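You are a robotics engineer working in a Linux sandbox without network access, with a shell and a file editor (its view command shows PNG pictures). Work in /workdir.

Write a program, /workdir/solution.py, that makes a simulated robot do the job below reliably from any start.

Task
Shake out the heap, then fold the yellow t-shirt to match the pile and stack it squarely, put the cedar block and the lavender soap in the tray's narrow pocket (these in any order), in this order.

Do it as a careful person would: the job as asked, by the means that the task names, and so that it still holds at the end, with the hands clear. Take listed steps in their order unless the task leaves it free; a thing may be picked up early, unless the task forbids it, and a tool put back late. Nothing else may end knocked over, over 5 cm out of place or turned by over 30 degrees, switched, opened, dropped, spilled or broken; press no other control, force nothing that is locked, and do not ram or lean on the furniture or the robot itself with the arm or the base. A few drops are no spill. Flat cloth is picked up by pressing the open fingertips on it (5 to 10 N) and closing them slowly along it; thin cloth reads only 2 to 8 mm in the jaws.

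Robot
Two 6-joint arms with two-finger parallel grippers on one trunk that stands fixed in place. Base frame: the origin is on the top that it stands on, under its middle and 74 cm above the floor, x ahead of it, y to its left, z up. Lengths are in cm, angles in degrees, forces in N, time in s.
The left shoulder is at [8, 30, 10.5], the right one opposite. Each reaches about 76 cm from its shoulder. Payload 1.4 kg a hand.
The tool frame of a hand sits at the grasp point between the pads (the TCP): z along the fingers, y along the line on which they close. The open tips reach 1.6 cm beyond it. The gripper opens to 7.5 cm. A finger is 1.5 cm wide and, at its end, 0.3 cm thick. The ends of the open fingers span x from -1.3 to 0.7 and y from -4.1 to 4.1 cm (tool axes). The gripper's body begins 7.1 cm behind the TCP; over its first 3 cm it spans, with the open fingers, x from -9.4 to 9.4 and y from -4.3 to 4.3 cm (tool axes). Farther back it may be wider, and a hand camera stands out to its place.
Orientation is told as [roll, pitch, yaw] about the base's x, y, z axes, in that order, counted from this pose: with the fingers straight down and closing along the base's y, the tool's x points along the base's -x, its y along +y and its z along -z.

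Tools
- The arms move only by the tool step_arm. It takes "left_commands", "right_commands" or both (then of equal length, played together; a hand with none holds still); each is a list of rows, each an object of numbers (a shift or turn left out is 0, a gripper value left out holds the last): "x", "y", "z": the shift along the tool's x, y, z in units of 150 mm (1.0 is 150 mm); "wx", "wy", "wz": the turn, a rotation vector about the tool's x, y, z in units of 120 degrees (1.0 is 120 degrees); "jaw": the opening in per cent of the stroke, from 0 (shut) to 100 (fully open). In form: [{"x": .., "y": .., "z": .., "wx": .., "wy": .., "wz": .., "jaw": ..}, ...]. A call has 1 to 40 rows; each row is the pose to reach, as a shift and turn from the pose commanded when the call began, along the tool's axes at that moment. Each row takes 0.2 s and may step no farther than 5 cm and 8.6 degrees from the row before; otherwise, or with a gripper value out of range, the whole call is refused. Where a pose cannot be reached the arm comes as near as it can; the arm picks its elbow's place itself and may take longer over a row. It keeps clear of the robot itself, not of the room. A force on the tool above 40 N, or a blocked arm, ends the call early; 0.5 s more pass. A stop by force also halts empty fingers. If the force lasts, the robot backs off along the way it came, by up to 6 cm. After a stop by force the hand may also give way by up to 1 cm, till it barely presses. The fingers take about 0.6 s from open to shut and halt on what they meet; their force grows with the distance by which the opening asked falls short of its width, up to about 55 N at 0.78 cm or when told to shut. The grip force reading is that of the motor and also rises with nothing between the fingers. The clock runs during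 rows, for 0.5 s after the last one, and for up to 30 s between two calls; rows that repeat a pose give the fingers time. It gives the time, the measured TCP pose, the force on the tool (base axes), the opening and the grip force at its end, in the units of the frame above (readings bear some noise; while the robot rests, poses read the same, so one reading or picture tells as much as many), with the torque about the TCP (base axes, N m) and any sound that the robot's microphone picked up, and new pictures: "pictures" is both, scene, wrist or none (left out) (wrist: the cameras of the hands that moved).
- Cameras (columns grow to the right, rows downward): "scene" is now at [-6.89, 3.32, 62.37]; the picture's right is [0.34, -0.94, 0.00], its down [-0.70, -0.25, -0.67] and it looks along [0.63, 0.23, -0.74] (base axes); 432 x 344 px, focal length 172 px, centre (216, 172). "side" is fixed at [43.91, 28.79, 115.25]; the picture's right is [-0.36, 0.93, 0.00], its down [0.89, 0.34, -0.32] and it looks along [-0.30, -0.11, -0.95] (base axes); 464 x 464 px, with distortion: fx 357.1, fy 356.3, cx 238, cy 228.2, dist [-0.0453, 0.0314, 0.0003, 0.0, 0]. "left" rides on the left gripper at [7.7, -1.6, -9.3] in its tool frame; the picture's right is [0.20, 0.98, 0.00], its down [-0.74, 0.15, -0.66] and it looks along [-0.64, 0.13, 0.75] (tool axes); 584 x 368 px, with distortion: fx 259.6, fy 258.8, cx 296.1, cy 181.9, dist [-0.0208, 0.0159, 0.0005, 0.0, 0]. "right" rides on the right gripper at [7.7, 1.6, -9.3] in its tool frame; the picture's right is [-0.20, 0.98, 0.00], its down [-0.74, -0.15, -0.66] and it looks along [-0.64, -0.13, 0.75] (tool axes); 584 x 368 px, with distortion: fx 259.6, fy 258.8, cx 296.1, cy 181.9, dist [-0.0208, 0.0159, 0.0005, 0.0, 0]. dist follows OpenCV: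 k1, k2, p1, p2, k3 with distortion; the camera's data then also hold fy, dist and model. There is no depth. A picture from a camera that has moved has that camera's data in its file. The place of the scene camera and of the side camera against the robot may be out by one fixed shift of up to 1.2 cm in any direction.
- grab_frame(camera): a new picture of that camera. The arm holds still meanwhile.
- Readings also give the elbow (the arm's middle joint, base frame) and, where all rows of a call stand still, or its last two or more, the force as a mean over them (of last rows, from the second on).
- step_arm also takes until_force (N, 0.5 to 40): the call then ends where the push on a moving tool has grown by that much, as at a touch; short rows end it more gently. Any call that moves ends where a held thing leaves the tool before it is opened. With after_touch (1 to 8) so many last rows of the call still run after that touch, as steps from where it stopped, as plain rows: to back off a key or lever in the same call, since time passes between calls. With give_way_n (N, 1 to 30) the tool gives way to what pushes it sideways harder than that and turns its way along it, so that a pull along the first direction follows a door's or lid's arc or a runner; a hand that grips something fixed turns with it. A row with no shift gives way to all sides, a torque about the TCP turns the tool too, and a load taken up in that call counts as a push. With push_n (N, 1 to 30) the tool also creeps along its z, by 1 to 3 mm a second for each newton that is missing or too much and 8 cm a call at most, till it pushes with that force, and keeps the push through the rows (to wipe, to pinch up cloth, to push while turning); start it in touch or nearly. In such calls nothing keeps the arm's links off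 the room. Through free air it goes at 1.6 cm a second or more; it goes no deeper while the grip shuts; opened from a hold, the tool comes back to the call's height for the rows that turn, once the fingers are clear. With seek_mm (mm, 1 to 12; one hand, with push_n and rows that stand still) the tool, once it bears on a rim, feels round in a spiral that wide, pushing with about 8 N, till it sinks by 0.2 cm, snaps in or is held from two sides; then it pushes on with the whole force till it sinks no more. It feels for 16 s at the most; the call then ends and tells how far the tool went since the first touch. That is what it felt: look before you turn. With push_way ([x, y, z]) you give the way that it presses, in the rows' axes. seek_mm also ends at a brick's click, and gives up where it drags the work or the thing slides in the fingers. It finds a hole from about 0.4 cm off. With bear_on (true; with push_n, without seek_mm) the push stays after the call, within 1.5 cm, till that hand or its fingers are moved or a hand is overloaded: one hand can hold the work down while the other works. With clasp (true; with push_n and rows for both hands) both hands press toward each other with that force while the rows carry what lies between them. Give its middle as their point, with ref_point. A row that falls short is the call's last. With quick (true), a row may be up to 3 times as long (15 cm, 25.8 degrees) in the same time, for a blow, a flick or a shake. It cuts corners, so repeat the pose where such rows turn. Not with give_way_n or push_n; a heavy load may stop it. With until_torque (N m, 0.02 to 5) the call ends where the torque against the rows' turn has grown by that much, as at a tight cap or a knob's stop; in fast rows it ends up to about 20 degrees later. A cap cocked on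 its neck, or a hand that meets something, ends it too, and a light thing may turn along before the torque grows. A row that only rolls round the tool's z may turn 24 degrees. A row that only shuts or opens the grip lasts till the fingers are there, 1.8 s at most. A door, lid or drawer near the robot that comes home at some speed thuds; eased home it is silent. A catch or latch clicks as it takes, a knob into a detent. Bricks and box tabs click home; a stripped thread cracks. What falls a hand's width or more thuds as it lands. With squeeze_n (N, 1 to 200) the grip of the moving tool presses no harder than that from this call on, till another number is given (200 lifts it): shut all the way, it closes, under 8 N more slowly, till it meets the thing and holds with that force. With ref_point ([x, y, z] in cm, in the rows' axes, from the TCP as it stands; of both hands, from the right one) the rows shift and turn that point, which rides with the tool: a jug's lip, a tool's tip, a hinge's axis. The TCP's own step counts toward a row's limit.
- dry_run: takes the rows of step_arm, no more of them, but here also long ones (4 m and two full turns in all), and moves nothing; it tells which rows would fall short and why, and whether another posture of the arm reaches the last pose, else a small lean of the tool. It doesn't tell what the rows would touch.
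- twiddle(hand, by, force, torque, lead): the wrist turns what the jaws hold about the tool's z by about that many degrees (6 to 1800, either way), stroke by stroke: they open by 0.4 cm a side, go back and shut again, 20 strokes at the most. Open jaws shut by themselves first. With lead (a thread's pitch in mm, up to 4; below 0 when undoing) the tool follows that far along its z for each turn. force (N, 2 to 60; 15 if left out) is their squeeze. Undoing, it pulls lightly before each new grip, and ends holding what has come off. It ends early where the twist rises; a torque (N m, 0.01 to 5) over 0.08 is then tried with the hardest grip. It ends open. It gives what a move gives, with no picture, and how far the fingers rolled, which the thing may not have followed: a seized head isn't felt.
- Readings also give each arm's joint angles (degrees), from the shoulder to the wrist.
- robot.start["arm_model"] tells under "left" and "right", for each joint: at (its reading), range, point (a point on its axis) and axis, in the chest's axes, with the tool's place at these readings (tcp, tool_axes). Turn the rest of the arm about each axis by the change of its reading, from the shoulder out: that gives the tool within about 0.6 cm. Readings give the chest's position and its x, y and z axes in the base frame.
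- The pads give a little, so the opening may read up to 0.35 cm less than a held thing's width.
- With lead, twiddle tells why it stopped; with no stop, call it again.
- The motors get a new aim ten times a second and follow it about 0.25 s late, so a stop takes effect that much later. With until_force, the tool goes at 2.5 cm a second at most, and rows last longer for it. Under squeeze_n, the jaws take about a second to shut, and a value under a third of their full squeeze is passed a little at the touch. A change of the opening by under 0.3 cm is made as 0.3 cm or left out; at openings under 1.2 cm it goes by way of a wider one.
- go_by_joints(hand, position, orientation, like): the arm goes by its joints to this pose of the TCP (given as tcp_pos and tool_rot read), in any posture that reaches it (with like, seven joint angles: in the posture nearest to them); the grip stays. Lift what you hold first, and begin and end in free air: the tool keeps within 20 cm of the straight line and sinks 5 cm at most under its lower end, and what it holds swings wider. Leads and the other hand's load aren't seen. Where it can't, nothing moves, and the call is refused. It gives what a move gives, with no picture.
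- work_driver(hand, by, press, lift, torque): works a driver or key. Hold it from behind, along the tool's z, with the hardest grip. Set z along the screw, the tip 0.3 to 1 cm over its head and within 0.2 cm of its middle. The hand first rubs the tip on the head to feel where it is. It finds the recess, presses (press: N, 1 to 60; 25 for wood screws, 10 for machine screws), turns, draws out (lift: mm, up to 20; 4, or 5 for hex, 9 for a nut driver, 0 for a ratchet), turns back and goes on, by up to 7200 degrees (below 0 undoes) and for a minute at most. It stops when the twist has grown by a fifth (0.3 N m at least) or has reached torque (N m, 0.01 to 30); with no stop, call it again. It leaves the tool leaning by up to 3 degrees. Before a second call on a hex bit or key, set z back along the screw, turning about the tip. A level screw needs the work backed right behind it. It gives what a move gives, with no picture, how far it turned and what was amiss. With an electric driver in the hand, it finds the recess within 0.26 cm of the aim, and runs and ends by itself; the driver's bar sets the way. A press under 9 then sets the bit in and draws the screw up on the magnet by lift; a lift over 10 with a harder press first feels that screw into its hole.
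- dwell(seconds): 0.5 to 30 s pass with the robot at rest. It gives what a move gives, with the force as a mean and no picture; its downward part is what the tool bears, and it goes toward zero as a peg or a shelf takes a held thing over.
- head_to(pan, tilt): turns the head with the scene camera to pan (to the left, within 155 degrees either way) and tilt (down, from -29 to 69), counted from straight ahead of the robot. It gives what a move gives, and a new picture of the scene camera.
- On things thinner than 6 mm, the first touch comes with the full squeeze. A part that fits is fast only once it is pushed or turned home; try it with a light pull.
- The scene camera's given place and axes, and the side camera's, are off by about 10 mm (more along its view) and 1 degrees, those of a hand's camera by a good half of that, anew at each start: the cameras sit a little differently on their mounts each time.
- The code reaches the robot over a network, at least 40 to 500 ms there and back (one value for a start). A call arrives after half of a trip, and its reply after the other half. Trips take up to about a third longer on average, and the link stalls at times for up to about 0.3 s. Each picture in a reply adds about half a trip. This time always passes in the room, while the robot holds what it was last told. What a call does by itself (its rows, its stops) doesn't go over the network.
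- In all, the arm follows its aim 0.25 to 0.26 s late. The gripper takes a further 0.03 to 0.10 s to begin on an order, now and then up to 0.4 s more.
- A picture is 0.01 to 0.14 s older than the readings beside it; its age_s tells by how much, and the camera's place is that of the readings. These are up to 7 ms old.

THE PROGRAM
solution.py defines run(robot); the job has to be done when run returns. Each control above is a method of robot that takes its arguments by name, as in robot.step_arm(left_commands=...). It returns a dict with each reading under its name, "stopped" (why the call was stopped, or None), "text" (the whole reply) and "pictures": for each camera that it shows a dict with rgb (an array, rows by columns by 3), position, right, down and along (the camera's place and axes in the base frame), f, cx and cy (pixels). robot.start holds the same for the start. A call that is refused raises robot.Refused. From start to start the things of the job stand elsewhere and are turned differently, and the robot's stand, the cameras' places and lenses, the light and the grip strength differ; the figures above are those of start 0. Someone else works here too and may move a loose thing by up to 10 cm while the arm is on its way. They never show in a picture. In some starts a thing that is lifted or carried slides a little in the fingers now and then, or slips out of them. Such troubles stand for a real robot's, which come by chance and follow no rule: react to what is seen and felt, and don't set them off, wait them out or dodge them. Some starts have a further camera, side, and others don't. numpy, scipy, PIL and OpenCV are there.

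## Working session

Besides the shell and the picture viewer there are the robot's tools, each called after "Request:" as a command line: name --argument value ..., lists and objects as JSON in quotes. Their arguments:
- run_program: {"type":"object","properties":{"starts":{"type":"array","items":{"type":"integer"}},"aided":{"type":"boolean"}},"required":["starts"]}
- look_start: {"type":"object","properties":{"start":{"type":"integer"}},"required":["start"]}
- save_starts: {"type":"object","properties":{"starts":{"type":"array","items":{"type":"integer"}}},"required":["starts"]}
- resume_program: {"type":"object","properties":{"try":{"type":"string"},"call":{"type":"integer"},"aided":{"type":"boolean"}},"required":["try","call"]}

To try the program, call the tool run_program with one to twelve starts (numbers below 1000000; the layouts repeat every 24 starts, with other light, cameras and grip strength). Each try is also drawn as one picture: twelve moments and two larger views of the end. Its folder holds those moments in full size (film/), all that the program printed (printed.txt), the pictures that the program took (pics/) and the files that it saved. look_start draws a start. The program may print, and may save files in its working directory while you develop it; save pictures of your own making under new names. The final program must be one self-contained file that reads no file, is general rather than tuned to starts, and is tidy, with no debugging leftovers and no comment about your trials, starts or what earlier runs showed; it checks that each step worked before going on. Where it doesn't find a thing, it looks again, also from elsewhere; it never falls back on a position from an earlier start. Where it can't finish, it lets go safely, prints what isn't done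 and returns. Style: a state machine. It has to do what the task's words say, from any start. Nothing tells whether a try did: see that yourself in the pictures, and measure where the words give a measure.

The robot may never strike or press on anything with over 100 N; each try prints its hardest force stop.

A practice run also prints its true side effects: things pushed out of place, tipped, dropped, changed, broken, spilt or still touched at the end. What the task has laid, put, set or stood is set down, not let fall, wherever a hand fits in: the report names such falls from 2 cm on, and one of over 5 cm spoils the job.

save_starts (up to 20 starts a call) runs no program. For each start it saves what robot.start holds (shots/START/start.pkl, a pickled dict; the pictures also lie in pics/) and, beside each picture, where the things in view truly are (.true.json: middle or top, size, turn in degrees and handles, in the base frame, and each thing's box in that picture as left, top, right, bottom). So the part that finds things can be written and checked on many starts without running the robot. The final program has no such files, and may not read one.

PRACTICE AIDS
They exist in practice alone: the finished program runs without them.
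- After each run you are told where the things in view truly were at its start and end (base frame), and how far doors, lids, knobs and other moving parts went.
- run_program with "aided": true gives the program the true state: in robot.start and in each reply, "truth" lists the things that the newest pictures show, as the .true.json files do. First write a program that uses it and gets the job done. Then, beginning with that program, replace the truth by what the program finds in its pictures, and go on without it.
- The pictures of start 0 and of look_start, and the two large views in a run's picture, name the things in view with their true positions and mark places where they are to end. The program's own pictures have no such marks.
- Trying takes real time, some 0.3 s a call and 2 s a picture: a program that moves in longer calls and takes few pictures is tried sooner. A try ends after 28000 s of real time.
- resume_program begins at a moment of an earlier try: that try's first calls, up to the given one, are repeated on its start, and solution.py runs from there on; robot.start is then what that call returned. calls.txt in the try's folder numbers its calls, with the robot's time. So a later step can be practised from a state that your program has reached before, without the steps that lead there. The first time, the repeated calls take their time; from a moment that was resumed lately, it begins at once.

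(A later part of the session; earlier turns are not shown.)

```bash
cd /workdir; sed -n 290,364p src/e_job.py; cat src/c_shape.py
```

```text
    def put(self, hand, place, yaws):
        """Carries the held thing low over the table and sets it down."""
        start, low = self.arms.pose[hand], vec(0, 0, 2.8, 0, 0, 0)
        end = self.first_reachable(hand, [pose(place, GRASP, yaw, start[4]) for yaw in yaws])
        self.bring(hand, [start + low, end + low, end + low / 3, end])
        self.let_go(hand, gap=min(self.arms.opening(hand) + 2, 7.5))

    def slide_tray(self, stops):
        """Takes the tray by the rim of its right side and slides it through these stops: x, y and yaw."""
        handle = lambda at, out=0.0: pose(at[:2] + 1.5 * heading(at[2]) - (TRAY[1] / 2 - 0.25 + out) * heading(at[2] + 90), 2.4, at[2] - self.twist)
        wide = handle(self.tray, 0.7)
        self.move("left").jaw(4.2).travel({"left": wide + (0, 0, 11, 0, 0, 0)}).wait(1).to({"left": wide}, 15).wait(2).play()
        if self.arms.measured("left")[0][2] > 3.6:
            raise Trouble("the fingers did not get round the tray's rim")
        self.move("left").jaw(0).to({"left": handle(self.tray)}).wait(5).play(squeeze_n=200)
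        if not 0.2 < self.arms.opening("left") < 1.0:
            raise Trouble("the fingers missed the tray's rim")
        self.home = self.tray if self.home is None else self.home
        motion = self.move("left")
        for stop in stops:
            motion.to({"left": handle(stop)}, 12)
        goal = motion.pose["left"]
        whole = motion.wait(2).play()
        at = self.arms.measured_pose("left")
        self.tray = np.r_[at[:2] - handle(vec(0, 0, at[3] + self.twist))[:2], at[3] + self.twist]
        if not whole or np.linalg.norm((goal - at)[:2]) > 5 or self.arms.opening("left") < 0.2:
            raise Trouble("the tray did not follow")
        self.move("left").by(*(goal - at)[:2], speed=6).wait(2).to({"left": goal}).play()
        self.move("left").jaw(3).wait(4).by(z=11).play()
        self.tray = stops[-1]

    def tray_route(self, goal):
        """The stops on the tray's way: it has to get past the left arm's foot, and makes a quarter turn."""
        lane, home = min(self.front - 5, 34), self.tray if self.home is None else self.home
        stops = [vec(lane, home[1], 0)] + [vec(lane, 30 - 3 * step, -30 * step) for step in range(4)] + [vec(TRAY_NEAR[0], 12, -90)]
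        if goal[2] < -45:
            return [stop for stop in stops[:-1] if stop[1] < self.tray[1] + 1 and self.tray[2] > -80] + [goal]
        return [stop for stop in stops[::-1] if stop[1] > self.tray[1] + 1 and self.tray[1] < home[1] - 6] + [goal]

    def take_fold(self, floor=0.0):
        """Pinches the folded shirt by the ends of its last fold; gives the middle between the hands and their distance."""
        points, out = self.packet(floor)
        far, near = end_places(points, out, 1, 1.6)
        span, held = max(np.linalg.norm(far - near), 15), (far + near) / 2 - V.get("bite", 0.8) * left_of(out)
        print("fold", far, near, bearing(out), np.ptp(points @ left_of(out)))
        grips = abreast(held, floor + PRESS, bearing(out), span, TAKE_FOLD)
        self.pinch(grips, V.get("gap1", 3.6), 7, {"left": grips["left"] + (5, 10, 13, 0, 0, 0), "right": grips["right"] + (5, -10, 10, 0, 0, 0)})
        return held, span

    # ---- states

    def survey(self):
        self.move().by(z=4).to(ASIDE, 50).play()
        for hand in HANDS:
            self.arms.settle(hand)
        self.mount, self.tint, self.front, self.right = calibrate(self.look())
        return "gauge_arms"

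    def gauge_arms(self):
        """Learns how far each arm's readings are off, from its camera's views of the mounting plates."""
        for hand in HANDS:
            errors, sights, motion = np.zeros(12), [], self.move(hand).jaw(0).travel({hand: mirrored(hand, (26, 12, 14, 40, 0, 0))})
            for plate, view in PLATE_VIEWS:
                if not motion.travel({hand: mirrored(hand, view)}).wait(2).play("wrist"):
                    raise Trouble("the %s hand did not get to its view" % hand)
                shot, motion = (self.arms.measured(hand), self.arms.reading["pictures"][hand]), self.move(hand)
                holes = plate_holes(hand_picture(hand, *shot, errors), plate * SIDE[hand])
                if holes:
                    sights.append((*shot, *holes))
                    errors = arm_errors(hand, sights)
            self.arms.errors[hand] = errors
            print("errors", hand, len(sights), errors.round(1))
            self.aside(self.move(hand).travel({hand: mirrored(hand, (26, 20, 15, -60, 0, 0))}))
        return V.get("state", "clear_area")


# ---------------------------------------------------------------- outlines

def resampled(outline, step=0.25):
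    """A closed outline as evenly spaced, lightly smoothed points that run anticlockwise."""
    if cv2.contourArea(outline.astype(np.float32), oriented=True) < 0:
        outline = outline[::-1]
    ring = ndimage.gaussian_filter1d(outline, 1.2, axis=0, mode="wrap")
    ring = np.vstack([ring, ring[:1]])
    run = np.r_[0, np.cumsum(np.linalg.norm(np.diff(ring, axis=0), axis=1))]
    return np.stack([np.interp(np.arange(0, run[-1], step), run, ring[:, i]) for i in (0, 1)], -1)


def corners(ring, arm=2.5, least=35):
    """The outward corners of a resampled outline: (point, outward direction, bend)."""
    n = int(arm / 0.25)
    before, after = ring - np.roll(ring, n, 0), np.roll(ring, -n, 0) - ring
    bend = wrapped(np.degrees(np.arctan2(after[:, 1], after[:, 0]) - np.arctan2(before[:, 1], before[:, 0])))
    peaks = np.flatnonzero((bend == ndimage.maximum_filter1d(bend, n, mode="wrap")) & (bend > least))
    return [(ring[i], unit(unit(before[i]) - unit(after[i])), bend[i]) for i in peaks]


def opposite_tips(ring, eye):
    """Two sharp corners far apart, left one first. What lies behind a heap counts less: it may be the heap's top."""
    found, middle = corners(ring), ring.mean(0)
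    away = unit(middle - eye[:2])

    def merit(a, b):
        behind = sum(max(0, (p - middle) @ away) for p in (a[0], b[0]))
        return np.linalg.norm(a[0] - b[0]) + 0.06 * (min(a[2], 90) + min(b[2], 90)) - 0.35 * behind

    pairs = [(a, b) for a in found for b in found if a[0][1] > b[0][1] + 6]
    if not pairs:
        raise Trouble("the shirt shows no corners to take")
    return max(pairs, key=lambda pair: merit(*pair))


def side_line(points, normal, span):
    """The straight edge that bounds these points towards `normal`, within a span to the left of it: (normal, offset)."""
    along, out = points @ left_of(normal), points @ normal
    stations = [s for s in np.arange(*span, 0.5) if (np.abs(along - s) < 0.25).any()]
    if len(stations) < 6:
        raise Trouble("an edge of the shirt is not in view")
    (a, b), _ = fit_line(np.array(stations), np.array([out[np.abs(along - s) < 0.25].max() for s in stations]))
    return unit(normal - b * left_of(normal)), a / np.hypot(1, b)


def hull_moments(points):
    """The middle, the stretch (two numbers for its amount and direction) and the area of the points' hull."""
    m = cv2.moments(cv2.convexHull(np.float32(points)))
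    area = m["m00"] + 1e-9
    return vec(m["m10"], m["m01"]) / area, vec(m["mu20"] - m["mu02"], 2 * m["mu11"]) / area, area


def small_things(plan, name, where):
    """What looks like the named thing, on any of its faces: (misfit, middle, yaw of its length), the best first."""
    like = plan.likeness(name, 20) * (plan.light > np.median(plan.light[plan.seen]) - 0.8) * where
    tinted, found = (plan.likeness(name, 90) > 0.5) & where, []
    signs = np.array([(a, b, c) for a in (-0.5, 0.5) for b in (-0.5, 0.5) for c in (-0.5, 0.5)])
    for part in plan.blobs(plan.closed(like > 0.5, 1.2), 5):
        part = ndimage.binary_fill_holes(part | tinted & (cv2.dilate(part.astype(np.uint8), plan.disc(0.75)) > 0))
        middle, stretch, area = hull_moments(plan.points(part))
        slant, fits = (middle - plan.eye[:2]) / (plan.eye[2] - plan.z), []
        for odds, order in ((0, [0, 1, 2]), (0.7, [0, 2, 1]), (0.9, [1, 2, 0])):
            length, width, height = vec(*THINGS[name])[order]
            scale = (plan.eye[2] - plan.z) / (plan.eye[2] - height / 2)
            for yaw in range(0, 180, 2):
                model = hull_moments(scale * signs @ [length * heading(yaw), width * heading(yaw + 90), height * slant])
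                misfit = np.linalg.norm(model[1] - stretch) + 2 * abs(np.log(area / model[2])) + 2 * (1 - like[part].mean())
                fits.append((odds + misfit, middle - (height / 2 - plan.z) * slant, yaw))
        found.append(min(fits, key=lambda fit: fit[0]))
    return sorted(found, key=lambda thing: thing[0])
```

```bash
cd /workdir; cat src/b_see.py; cat solution.py; cat dev/states.py; ls runs | tail -30
```

```text
# ---------------------------------------------------------------- pictures

# Colours as (log red/green, log blue/green), counted from the table's own colour.
TINTS = {"shirt": (0.29, -0.57), "block": (0.58, -0.15), "soap": (0.19, 0.33), "pile": (0.23, 0.38),
         "tray": (0.2, 0.08)}
PLATE_X, PLATE_Y, PLATE_Z = (2.6, 9.3), 20.0, 0.2     # inner ends of the arms' mounting plates
PLATE_HOLES = np.array([(x, y, 0.1) for y in (21, 25) for x in (4, 8)])
Box = namedtuple("Box", "middle yaw size contrast")    # size: along the yaw's heading and across it


class Picture:
    """A camera picture with its pose; `mount` is a correction (shift, turn) in the camera's axes."""

    def __init__(self, data, mount=np.zeros(6)):
        self.data = data
        axes = np.array([data["right"], data["down"], data["along"]], float).T
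        self.position = np.array(data["position"], float) + axes @ mount[:3]
        self.axes = axes @ Rotation.from_rotvec(np.radians(mount[3:])).as_matrix()
        self.matrix = np.array([[data["f"], 0, data["cx"]], [0, data.get("fy", data["f"]), data["cy"]], [0, 0, 1]])
        self.distortion = np.array(data.get("dist", np.zeros(5)), float)

    def pixels(self, points):
        x, y, z = np.moveaxis((np.asarray(points, float) - self.position) @ self.axes, -1, 0)
        z = np.maximum(z, 1e-3)
        x, y = np.clip(x / z, -3, 3), np.clip(y / z, -3, 3)
        k1, k2, p1, p2, k3 = self.distortion
        r = x * x + y * y
        gain = 1 + r * (k1 + r * (k2 + r * k3))
        x, y = x * gain + 2 * p1 * x * y + p2 * (r + 2 * x * x), y * gain + p1 * (r + 2 * y * y) + 2 * p2 * x * y
        return np.stack([x, y], -1) * self.matrix.diagonal()[:2] + self.matrix[:2, 2]

    def rays(self, pixels):
        flat = cv2.undistortPoints(np.array(pixels, float).reshape(-1, 1, 2), self.matrix, self.distortion)[:, 0]
        return np.c_[flat, np.ones(len(flat))] @ self.axes.T

    def places(self, pixels, z):
        rays = self.rays(pixels)
        return self.position[:2] + rays[:, :2] * ((z - self.position[2]) / rays[:, 2])[:, None]


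class Plan:
    """A picture redrawn from above on the level z: rows run along x, columns along y."""

    def __init__(self, picture, xs, ys, z, table_tint=(0, 0), cell=0.25):
        self.origin, self.cell, self.z, self.eye = vec(xs[0], ys[0]), cell, z, picture.position
        self.x, self.y = np.meshgrid(np.arange(*xs, cell), np.arange(*ys, cell), indexing="ij")
        u, v = np.moveaxis(picture.pixels(np.dstack([self.x, self.y, 0 * self.x + z])).astype(np.float32), -1, 0)
        rgb = np.asarray(picture.data["rgb"], np.float32)
        self.seen = (u > 1) & (v > 1) & (u < rgb.shape[1] - 2) & (v < rgb.shape[0] - 2)
        self.rgb = cv2.remap(cv2.GaussianBlur(rgb, (0, 0), 0.5), u, v, cv2.INTER_LINEAR, None, cv2.BORDER_REPLICATE)
        red, self.light, blue = np.moveaxis(np.log(self.rgb + 6), -1, 0)
        self.red, self.blue = red - self.light - table_tint[0], blue - self.light - table_tint[1]

    def points(self, mask):
        return np.c_[self.x[mask], self.y[mask]]

    def sample(self, field, points):
        cells = np.moveaxis((np.asarray(points, float) - self.origin) / self.cell, -1, 0)
        return ndimage.map_coordinates(np.asarray(field, np.float32), cells, order=1, mode="nearest")

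    def smooth(self, field, cm):
        return cv2.GaussianBlur(np.asarray(field, np.float32), (0, 0), cm / self.cell)

    def disc(self, radius):
        return cv2.getStructuringElement(cv2.MORPH_ELLIPSE, (2 * round(radius / self.cell) + 1,) * 2)

    def opened(self, mask, radius):
        return cv2.morphologyEx(mask.astype(np.uint8), cv2.MORPH_OPEN, self.disc(radius)) > 0

    def closed(self, mask, radius):
        return cv2.morphologyEx(mask.astype(np.uint8), cv2.MORPH_CLOSE, self.disc(radius)) > 0

    def area(self, mask):
        return mask.sum() * self.cell ** 2

    def blobs(self, mask, least):
        """The connected parts of a mask that are at least so large, largest first."""
        count, labels, stats, _ = cv2.connectedComponentsWithStats(mask.astype(np.uint8))
        order = sorted(range(1, count), key=lambda i: -stats[i, cv2.CC_STAT_AREA])
        return [labels == i for i in order if stats[i, cv2.CC_STAT_AREA] * self.cell ** 2 >= least]

    def outline(self, mask):
        contours, _ = cv2.findContours(mask.astype(np.uint8), cv2.RETR_EXTERNAL, cv2.CHAIN_APPROX_NONE)
        return max(contours, key=len)[:, 0, ::-1] * self.cell + self.origin

    def likeness(self, name, spread=22):
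        """What share of the way from the table's colour to the named one each place shows."""
        tint = vec(*TINTS[name])
        along = (self.red * tint[0] + self.blue * tint[1]) / (tint @ tint)
        off = wrapped(np.degrees(np.arctan2(self.blue, self.red)) - bearing(tint))
        return np.clip(along, 0, 1) * (self.seen & (np.abs(off) < spread))

    def box(self, field, middle, yaw, size, heights, reach, swing, give=0.0):
        """Fits an upright box to where `field` is high, within a reach and a swing of the guess.

        Its sides may give by so much from the size. Gives middle, yaw, size and the contrast at the sides.
        """
        steps = np.arange(-round(reach * 10), round(reach * 10) + 1) / 10
        allowed = np.abs(steps[:, None] + steps) <= give + 0.01
        fits = []
        for turn in yaw + np.linspace(-swing, swing, 25):
            drops = []
            for side in range(4):
                normal, half, breadth = heading(turn + 90 * side), size[side % 2] / 2, size[1 - side % 2] / 2
                z = heights[int((self.eye[:2] - middle) @ normal < half)]
                rim = middle + (half + steps)[:, None, None] * normal + np.linspace(-0.75, 0.75, 14)[:, None] * breadth * left_of(normal)
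                rim = self.eye[:2] + (rim - self.eye[:2]) * (self.eye[2] - self.z) / (self.eye[2] - z)
                drops.append(sum(self.sample(field, rim - d * normal) - self.sample(field, rim + d * normal) for d in (0.2, 0.5)).mean(1) / 2)
            pairs = [np.where(allowed, drops[axis][:, None] + drops[axis + 2], -9) for axis in (0, 1)]
            moved = np.array([steps[list(np.unravel_index(pair.argmax(), pair.shape))] for pair in pairs])
            shift = (moved[:, 0] - moved[:, 1]) / 2
            fits.append(Box(middle + shift[0] * heading(turn) + shift[1] * heading(turn + 90), turn,
                            size + moved.sum(1), sum(pair.max() for pair in pairs) / 4))
        return max(fits, key=lambda fit: fit.contrast)

    def frame(self, lines, middle, yaw, reach, swing):
        """Fits a frame of thin bright lines, within a reach and a swing of the guess: (middle, yaw, contrast).

        `lines` gives the offsets of those that cross the yaw's heading, and of those that run along it.
        """
        steps, fits = np.arange(-reach, reach, 0.1), []
        for turn in yaw + np.arange(-swing, swing + 0.1, 0.5):
            place, contrast = middle, 0
            for axis, offsets in enumerate(lines):
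                normal = heading(turn + 90 * axis)
                run = np.linspace(-0.8, 0.8, 30)[:, None] * max(lines[1 - axis]) * left_of(normal)
                at = place + np.add.outer(steps, offsets)[..., None, None] * normal + run
                sides = [self.sample(self.light, at) - self.sample(self.light, at + d * normal) for d in (-0.7, 0.7)]
                ridges = np.clip(np.minimum(*sides) + sum(sides) / 4, -0.05, 0.3).mean((1, 2))
                place, contrast = place + steps[ridges.argmax()] * normal, contrast + ridges.max() / 2
            fits.append(Box(place, turn, None, contrast))
        return max(fits, key=lambda fit: fit.contrast)

    def greenest(self):
        """The table's colour, where it fills a good part of the plan."""
        red, blue = self.smooth(self.red, 0.5)[self.seen], self.smooth(self.blue, 0.5)[self.seen]
        bare = red < np.percentile(red, 20) + 0.05
        return vec(np.median(red[bare]), np.median(blue[bare]))


def fit_line(u, v, keep=0.7):
    """v = a + b u through the points that agree best; gives (a, b) and those points."""
    chosen = np.abs(v - np.median(v)) <= np.quantile(np.abs(v - np.median(v)), keep)
    for _ in range(5):
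        b, a = np.polyfit(u[chosen], v[chosen], 1)
        miss = np.abs(v - a - b * u)
        chosen = miss <= max(np.quantile(miss, keep), 0.15)
    return (a, b), chosen


def plate_end(picture, tint, side):
    """The pixel of the middle of a mounting plate's inner end."""
    plan = Plan(picture, (-5, 17), sorted((side * 12, side * 32)), PLATE_Z, tint, cell=0.1)
    bare = plan.light - 1.5 * np.clip(plan.red + plan.blue, -0.1, 0.35)
    middle, half = vec(np.mean(PLATE_X), side * PLATE_Y), np.ptp(PLATE_X) / 2
    shifts = np.stack(np.meshgrid(*[np.arange(-4.5, 4.5, 0.1)] * 2), -1).reshape(-1, 1, 2)
    end = [(x, 0) for x in np.linspace(0.6 - half, half - 0.6, 12)]
    edges = [(end, (0, -side))] + [([(s * half, side * y) for y in np.linspace(0.6, 4, 8)], (s, 0)) for s in (1, -1)]
    score = 0
    for points, normal in edges:
        at, step = middle + shifts + points, 0.25 * vec(*normal)
        score = score + np.sqrt(np.maximum((plan.sample(bare, at + step) - plan.sample(bare, at - step)).mean(1), 0))
    return picture.pixels(np.r_[middle + shifts[score.argmax(), 0], PLATE_Z])


def plate_holes(picture, side):
    """The places and the pixels of those screw holes in a mounting plate that a hand's camera shows."""
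    plan, holes = Plan(picture, (-4, 16), sorted((side * 14, side * 32)), 0.1, cell=0.1), PLATE_HOLES * (1, side, 1)
    light = plan.smooth(plan.light, 0.12)
    spots = np.clip(light - cv2.morphologyEx(light, cv2.MORPH_OPEN, plan.disc(0.6)), 0, 0.35) * plan.seen
    middle, shifts = holes[:, :2].mean(0), np.stack(np.meshgrid(*[np.arange(-6, 6, 0.15)] * 2), -1).reshape(-1, 1, 2)
    trials = np.vstack([middle + shifts + scale * (holes[:, :2] - middle) @ np.array([heading(turn), heading(turn + 90)])
                        for turn in range(-9, 10, 3) for scale in (0.93, 1, 1.07)])
    found = []
    for hole, place in zip(holes, trials[np.sqrt(plan.sample(plan.smooth(spots, 0.2), trials)).sum(1).argmax()]):
        weights = np.maximum(spots - 0.08, 0) * (np.hypot(plan.x - place[0], plan.y - place[1]) < 0.65)
        if plan.area(weights) > 0.015:
            found.append((hole, picture.pixels([np.average(field, weights=weights) for field in (plan.x, plan.y)] + [hole[2]])))
    return [np.array(column) for column in zip(*found)] if len(found) > 2 else None


def table_edge(picture, tint, axis, sign, span):
    """Pixels on a straight edge of the table: the front one (axis 0, sign 1) or the right one (1, -1)."""
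    plan = Plan(picture, (-16, 76), (-76, 34), 0, tint)
    table = np.hypot(plan.smooth(plan.red, 0.4), plan.smooth(plan.blue, 0.4)) < 0.13
    normal, along = sign * np.eye(2)[axis], np.arange(*span, 0.5)
    lines = np.stack(np.meshgrid(np.arange(28, 70, 0.25), np.arange(-0.07, 0.071, 0.01)), -1).reshape(-1, 2)
    rims = (lines[:, :1] + lines[:, 1:] * along)[..., None] * normal + along[:, None] * np.eye(2)[1 - axis]
    drops = plan.sample(plan.light, rims - 0.7 * normal) - plan.sample(plan.light, rims + 0.7 * normal)
    drops = np.clip(drops, 0, 0.8) * plan.sample(table & plan.seen, rims - 1.5 * normal)
    best = drops.sum(1).argmax()
    rim, steps = rims[best][drops[best] > 0.5 * drops[best].max()], np.arange(-1.2, 1.21, 0.1)
    falls = np.maximum(-np.diff(plan.sample(np.exp(plan.light), rim[:, None] + steps[:, None] * normal)), 0) ** 2
    rim = rim + (falls @ (steps[1:] - 0.05) / (falls.sum(1) + 1e-6))[:, None] * normal
    rim = rim[fit_line(rim[:, 1 - axis], rim[:, axis])[1]]
    return picture.pixels(np.c_[rim, np.zeros(len(rim))])


def calibrate(data):
    """From a view of the table: the head camera's mounting error, the table's colour, front x and right y."""
    picture = Picture(data)
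    tint = Plan(picture, (-6, 32), (-19, 19), 0).greenest()
    ends = [plate_end(picture, tint, side) for side in (1, -1)]
    front, right = table_edge(picture, tint, 0, 1, (-34, 30)), table_edge(picture, tint, 1, -1, (-12, 48))

    def misses(mount):
        trial = Picture(data, mount)
        plates = trial.places(ends, PLATE_Z) - [(np.mean(PLATE_X), side * PLATE_Y) for side in (1, -1)]
        xs, ys = trial.places(front, 0)[:, 0], trial.places(right, 0)[:, 1]
        return np.r_[plates.ravel() / 0.12, (xs - xs.mean()) / (0.04 * len(xs) ** 0.5),
                     (ys - ys.mean()) / (0.06 * len(ys) ** 0.5), mount / [0.7, 0.7, 1.1, 0.7, 0.7, 0.7]]

    mount = least_squares(misses, np.zeros(6)).x
    picture = Picture(data, mount)
    return mount, tint, picture.places(front, 0)[:, 0].mean(), picture.places(right, 0)[:, 1].mean()
import sys; sys.path.insert(0,'/workdir/dev')
from wrap import *
SET=dict()
VAR=[{}]*12
@safe
def run(robot):
    G,R=load(robot); V=G['V']; V.update(VAR[number()//24%12]); log(V)
    for f in ('gapcheck',): exec(compile(open('/workdir/dev/%s.py'%f).read(),f,'exec'),G)
    init=G['Job'].__init__
    def start(job,robot): init(job,robot); job.__dict__.update({k:G['np'].array(v) for k,v in SET.items()})
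    G['Job'].__init__=start
    G['run'](R)
"""states.py RUN state[:k],state.. starts... -> out/a.png ; side picture after the k-th (default last) scene picture of a state. env S (scale), X, Y (ranges), Z, T (transpose), N"""
import sys,glob,re,os
from cam import *
run,names=sys.argv[1],sys.argv[2].split(',');E=os.environ.get;S=float(E('S',4.6));X=eval(E('X','4,54'));Y=eval(E('Y','-30,28'))
def pics(s):
    d=glob.glob(f'/workdir/runs/{run}_start{s}')[0]; F=sorted(glob.glob(d+'/pics/*_side.png'))[1:]; out=[]; last=None
    for l in open(d+'/log.txt'):
        m=re.match(r'\[\d+\] \w+ (\S+)',l)
        if m: last=m[1]
        if l.startswith('   shirt') and len(out)<len(F): out.append((last,F[len(out)]))
    return out
rows=[]
for s in sys.argv[3:]:
    P=pics(s); row=[]
    for n in names:
        n,_,k=n.partition(':'); c=[f for st,f in P if st.split('/')[0]==n and 'far_view' not in st and not st.endswith('/look')]
        try: f=c[int(k or -1)]
        except IndexError: f=None
        a=ortho(load(f),xr=X,yr=Y,s=S,gridl=False,z=float(E('Z',0))) if f else np.zeros((10,10,3),np.uint8)
        if f: cv2.putText(a,f'{s} {n} {f.split("/")[-1][:3]}',(3,14),0,.45,(0,255,255),1)
        row.append(a)
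    rows.append(row)
L=sum(rows,[]) ; n=int(E('N',0)) or len(names)
cv2.imwrite('/workdir/out/a.png',grid(L,n))
032_start38
032_start40
032_start41
032_start43
032_start45
032_start48
033_start29
033_start30
033_start32
033_start38
033_start45
033_start48
034_start26
034_start29
034_start32
034_start38
034_start45
034_start48
035_start26
035_start29
035_start30
035_start32
035_start33
035_start36
035_start38
035_start40
035_start41
035_start43
035_start45
035_start48
```

```bash
cd /workdir/dev; X=8,48 Y=-26,36 S=5 N=4 python3 states.py 035 fetch_tray:0,stack:0,return_tray:0 29 38 45 33 40 30 36 32; ls ../runs/035_start29 ../runs/035_start29/film; cat wrap.py
```

```text
../runs/035_start29:
calls.txt
film
film.png
log.txt
pics
printed.txt
solution.py

../runs/035_start29/film:
00_0s.png
01_33s.png
02_61s.png
03_96s.png
04_121s.png
05_173s.png
06_202s.png
07_262s.png
08_294s.png
09_343s.png
10_369s.png
11_392s.png
"""Development harness: logs calls and truth, takes side pictures."""
import glob,os,time,traceback,builtins,numpy as np
def log(*a):
    with open('log.txt','a') as f: builtins.print(*a,file=f)
def number(): return int(os.getcwd().split('start')[-1].split('_')[0])
class Logged:
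    def __init__(s,r,side=True): s.r=r;s.start=r.start;s.Refused=r.Refused;s.n=0;s.t0=time.time();s.side=side;s.truth={};s.take(r.start);s.job=None
    def take(s,r):
        for t in r.get('truth') or []:
            if t['name']!='folded t-shirt' or t['centre'][2]>2.5: s.truth[t['name']]=t
    def __getattr__(s,name):
        def f(**k):
            r=getattr(s.r,name)(**k); s.n+=1; s.take(r)
            import sys; fr=sys._getframe(1); names=[]
            while fr:
                if isinstance(fr.f_locals.get('self'),s.Job) and not fr.f_code.co_name.startswith('<'): names.append(fr.f_code.co_name)
                fr=fr.f_back
            if name=='dry_run':
                pass
                if 'fall short' in r['text']: log('   dry',' / '.join(l[:110] for l in r['text'].replace('hand would fall short','').replace('the arm would meet','').split('\n') if 'row' in l))
                return r
            line=f"[{s.n}] {name[:4]} {'/'.join(names[::-1])} t={r.get('time_s')} real={time.time()-s.t0:.0f}"+(' STOP:'+str(r['stopped']) if r.get('stopped') else '')
            for h in('left','right'):
                if k.get(h+'_commands') or k.get('hand')==h:
                    line+=f" | {h[0]} {np.round(r[h+'_tcp_pos'],1).tolist()} {np.round(r[h+'_tool_rot']).astype(int).tolist()} F{np.round(r[h+'_contact_force']).astype(int).tolist()} o{r[h+'_opening']} g{r[h+'_finger_force']:.0f}"
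            if name!='grab_frame': log(line.replace(', ',','))
            for l in r.get('text','').split('\n'):
                if l and (not l.startswith(('taken','time_s','left','right','chest','head','stop')) or ' hand ' in l): log('   >',l[:260])
            if s.side and 'scene' in r['pictures'] and s.n>4 and names[-1] not in('survey','clear_area'):
                r2=s.r.grab_frame(camera='side'); s.n+=1; s.take(r2)
                t=s.truth.get('yellow t-shirt')
                if t: log('   shirt',str([t.get('own_corners'),'neck',t.get('neck'),'open',t.get('lies_open'),'top',t.get('top_z')]).replace(' ',''))
            return r
        return f
def load(robot,**k):
    G={}
    for f in sorted(glob.glob('/workdir/src/[a-z]_*.py')): exec(compile(open(f).read(),f,'exec'),G)
    G['print']=log
    if type(robot).__name__=='M2': robot.patch(G)
    R=Logged(robot,**k); R.Job=G['Job']; return G,R
def safe(f):
    def g(robot):
        try: f(robot)
        except Exception as e: log(traceback.format_exc()); builtins.print('EXC',repr(e)[:200])
    return g
```

View /workdir/out/a.png

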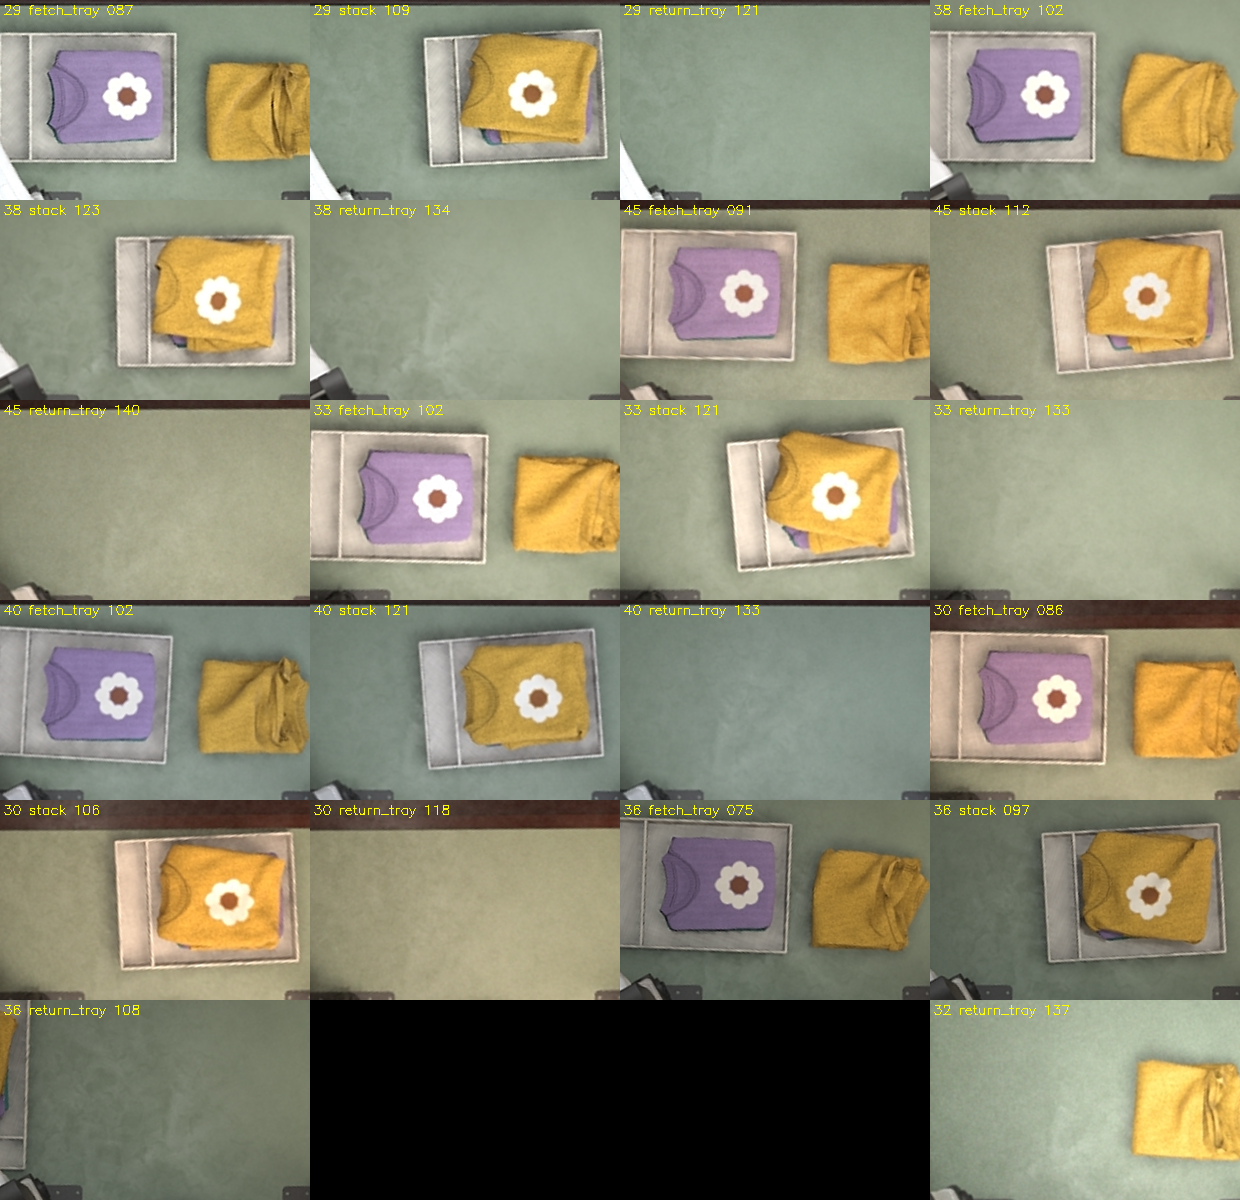

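```bash
cd /workdir/dev; grep -n "stack\|shift_tray\|draw_up" ../runs/035_start33/log.txt | cut -c1-260; X=10,46 Y=-32,30 S=4.6 N=4 python3 states.py 035 fetch_tray:0,draw_up:-1,shift_tray:-1,stack:-1 29 38 45 33 40 30
```

```text
108:[89] head draw_up/find_tray/view/look t=211.3 real=1235
114:[91] step draw_up/take_fold/pinch t=217.0 real=1279 | l [34.9,-6.3,2.2] [-14,23,3] F[-4,4,2] o0.49 g59 | r [20.5,-5.4,2.3] [1,-28,18] F[-2,-3,12] o0.19 g59
115:[92] step draw_up/follow/carry t=221.0 real=1355 | l [36.9,21.2,7.2] [-25,12,-2] F[0,0,0] o0.48 g58 | r [21.7,18.5,7.7] [29,-28,-1] F[0,-4,1] o0.17 g58
116:[93] step draw_up/aside t=226.3 real=1395 | l [24.0,42.1,14.8] [-1,0,-2] F[2,0,2] o2.98 g0 | r [23.8,-41.3,14.8] [0,0,-2] F[-1,1,-2] o2.98 g0
119:[95] step shift_tray/slide_tray t=229.9 real=1408 | l [15.1,16.5,2.6] [0,0,-91] F[1,-2,2] o4.18 g0
120:[96] step shift_tray/slide_tray t=231.7 real=1420 | l [15.9,16.5,2.4] [0,0,-93] F[-5,-1,3] o0.48 g59
121:[97] step shift_tray/slide_tray t=234.8 real=1436 | l [15.4,-5.8,2.9] [0,3,-88] F[-1,6,-1] o0.48 g59
122:[98] step shift_tray/slide_tray t=236.4 real=1442 | l [15.3,-7.4,3.0] [1,1,-88] F[2,-8,5] o0.49 g59
123:[99] step shift_tray/slide_tray t=238.6 real=1460 | l [15.3,-7.2,12.8] [1,-2,-90] F[0,1,-2] o2.98 g0
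124:[100] step shift_tray/aside t=241.0 real=1464 | l [23.1,42.8,14.5] [1,1,-2] F[-1,-1,-2] o2.98 g0
130:[102] step stack/take_fold/pinch t=246.1 real=1512 | l [36.3,-0.8,6.6] [-12,24,14] F[1,2,3] o0.44 g59 | r [21.7,-3.1,6.8] [1,-27,27] F[-1,-1,9] o0.19 g59
131:[103] step stack/follow/carry t=251.3 real=1590 | l [36.7,-13.4,9.8] [-30,-7,-14] F[-6,5,-1] o0.41 g59 | r [22.5,-15.6,8.6] [4,-12,-4] F[0,2,1] o0.17 g59
132:[104] step stack/release_flip t=253.5 real=1614 | l [37.5,-16.1,12.0] [-33,-12,-15] F[-2,2,-2] o2.52 g0 | r [22.5,-18.4,12.3] [4,-11,-4] F[-3,0,-2] o2.47 g0
133:[105] step stack/release_flip/aside t=256.3 real=1619 | l [23.9,42.5,14.7] [0,0,-2] F[1,1,0] o2.52 g0 | r [23.6,-41.2,14.6] [0,0,-1] F[-3,2,-3] o2.47 g0
```

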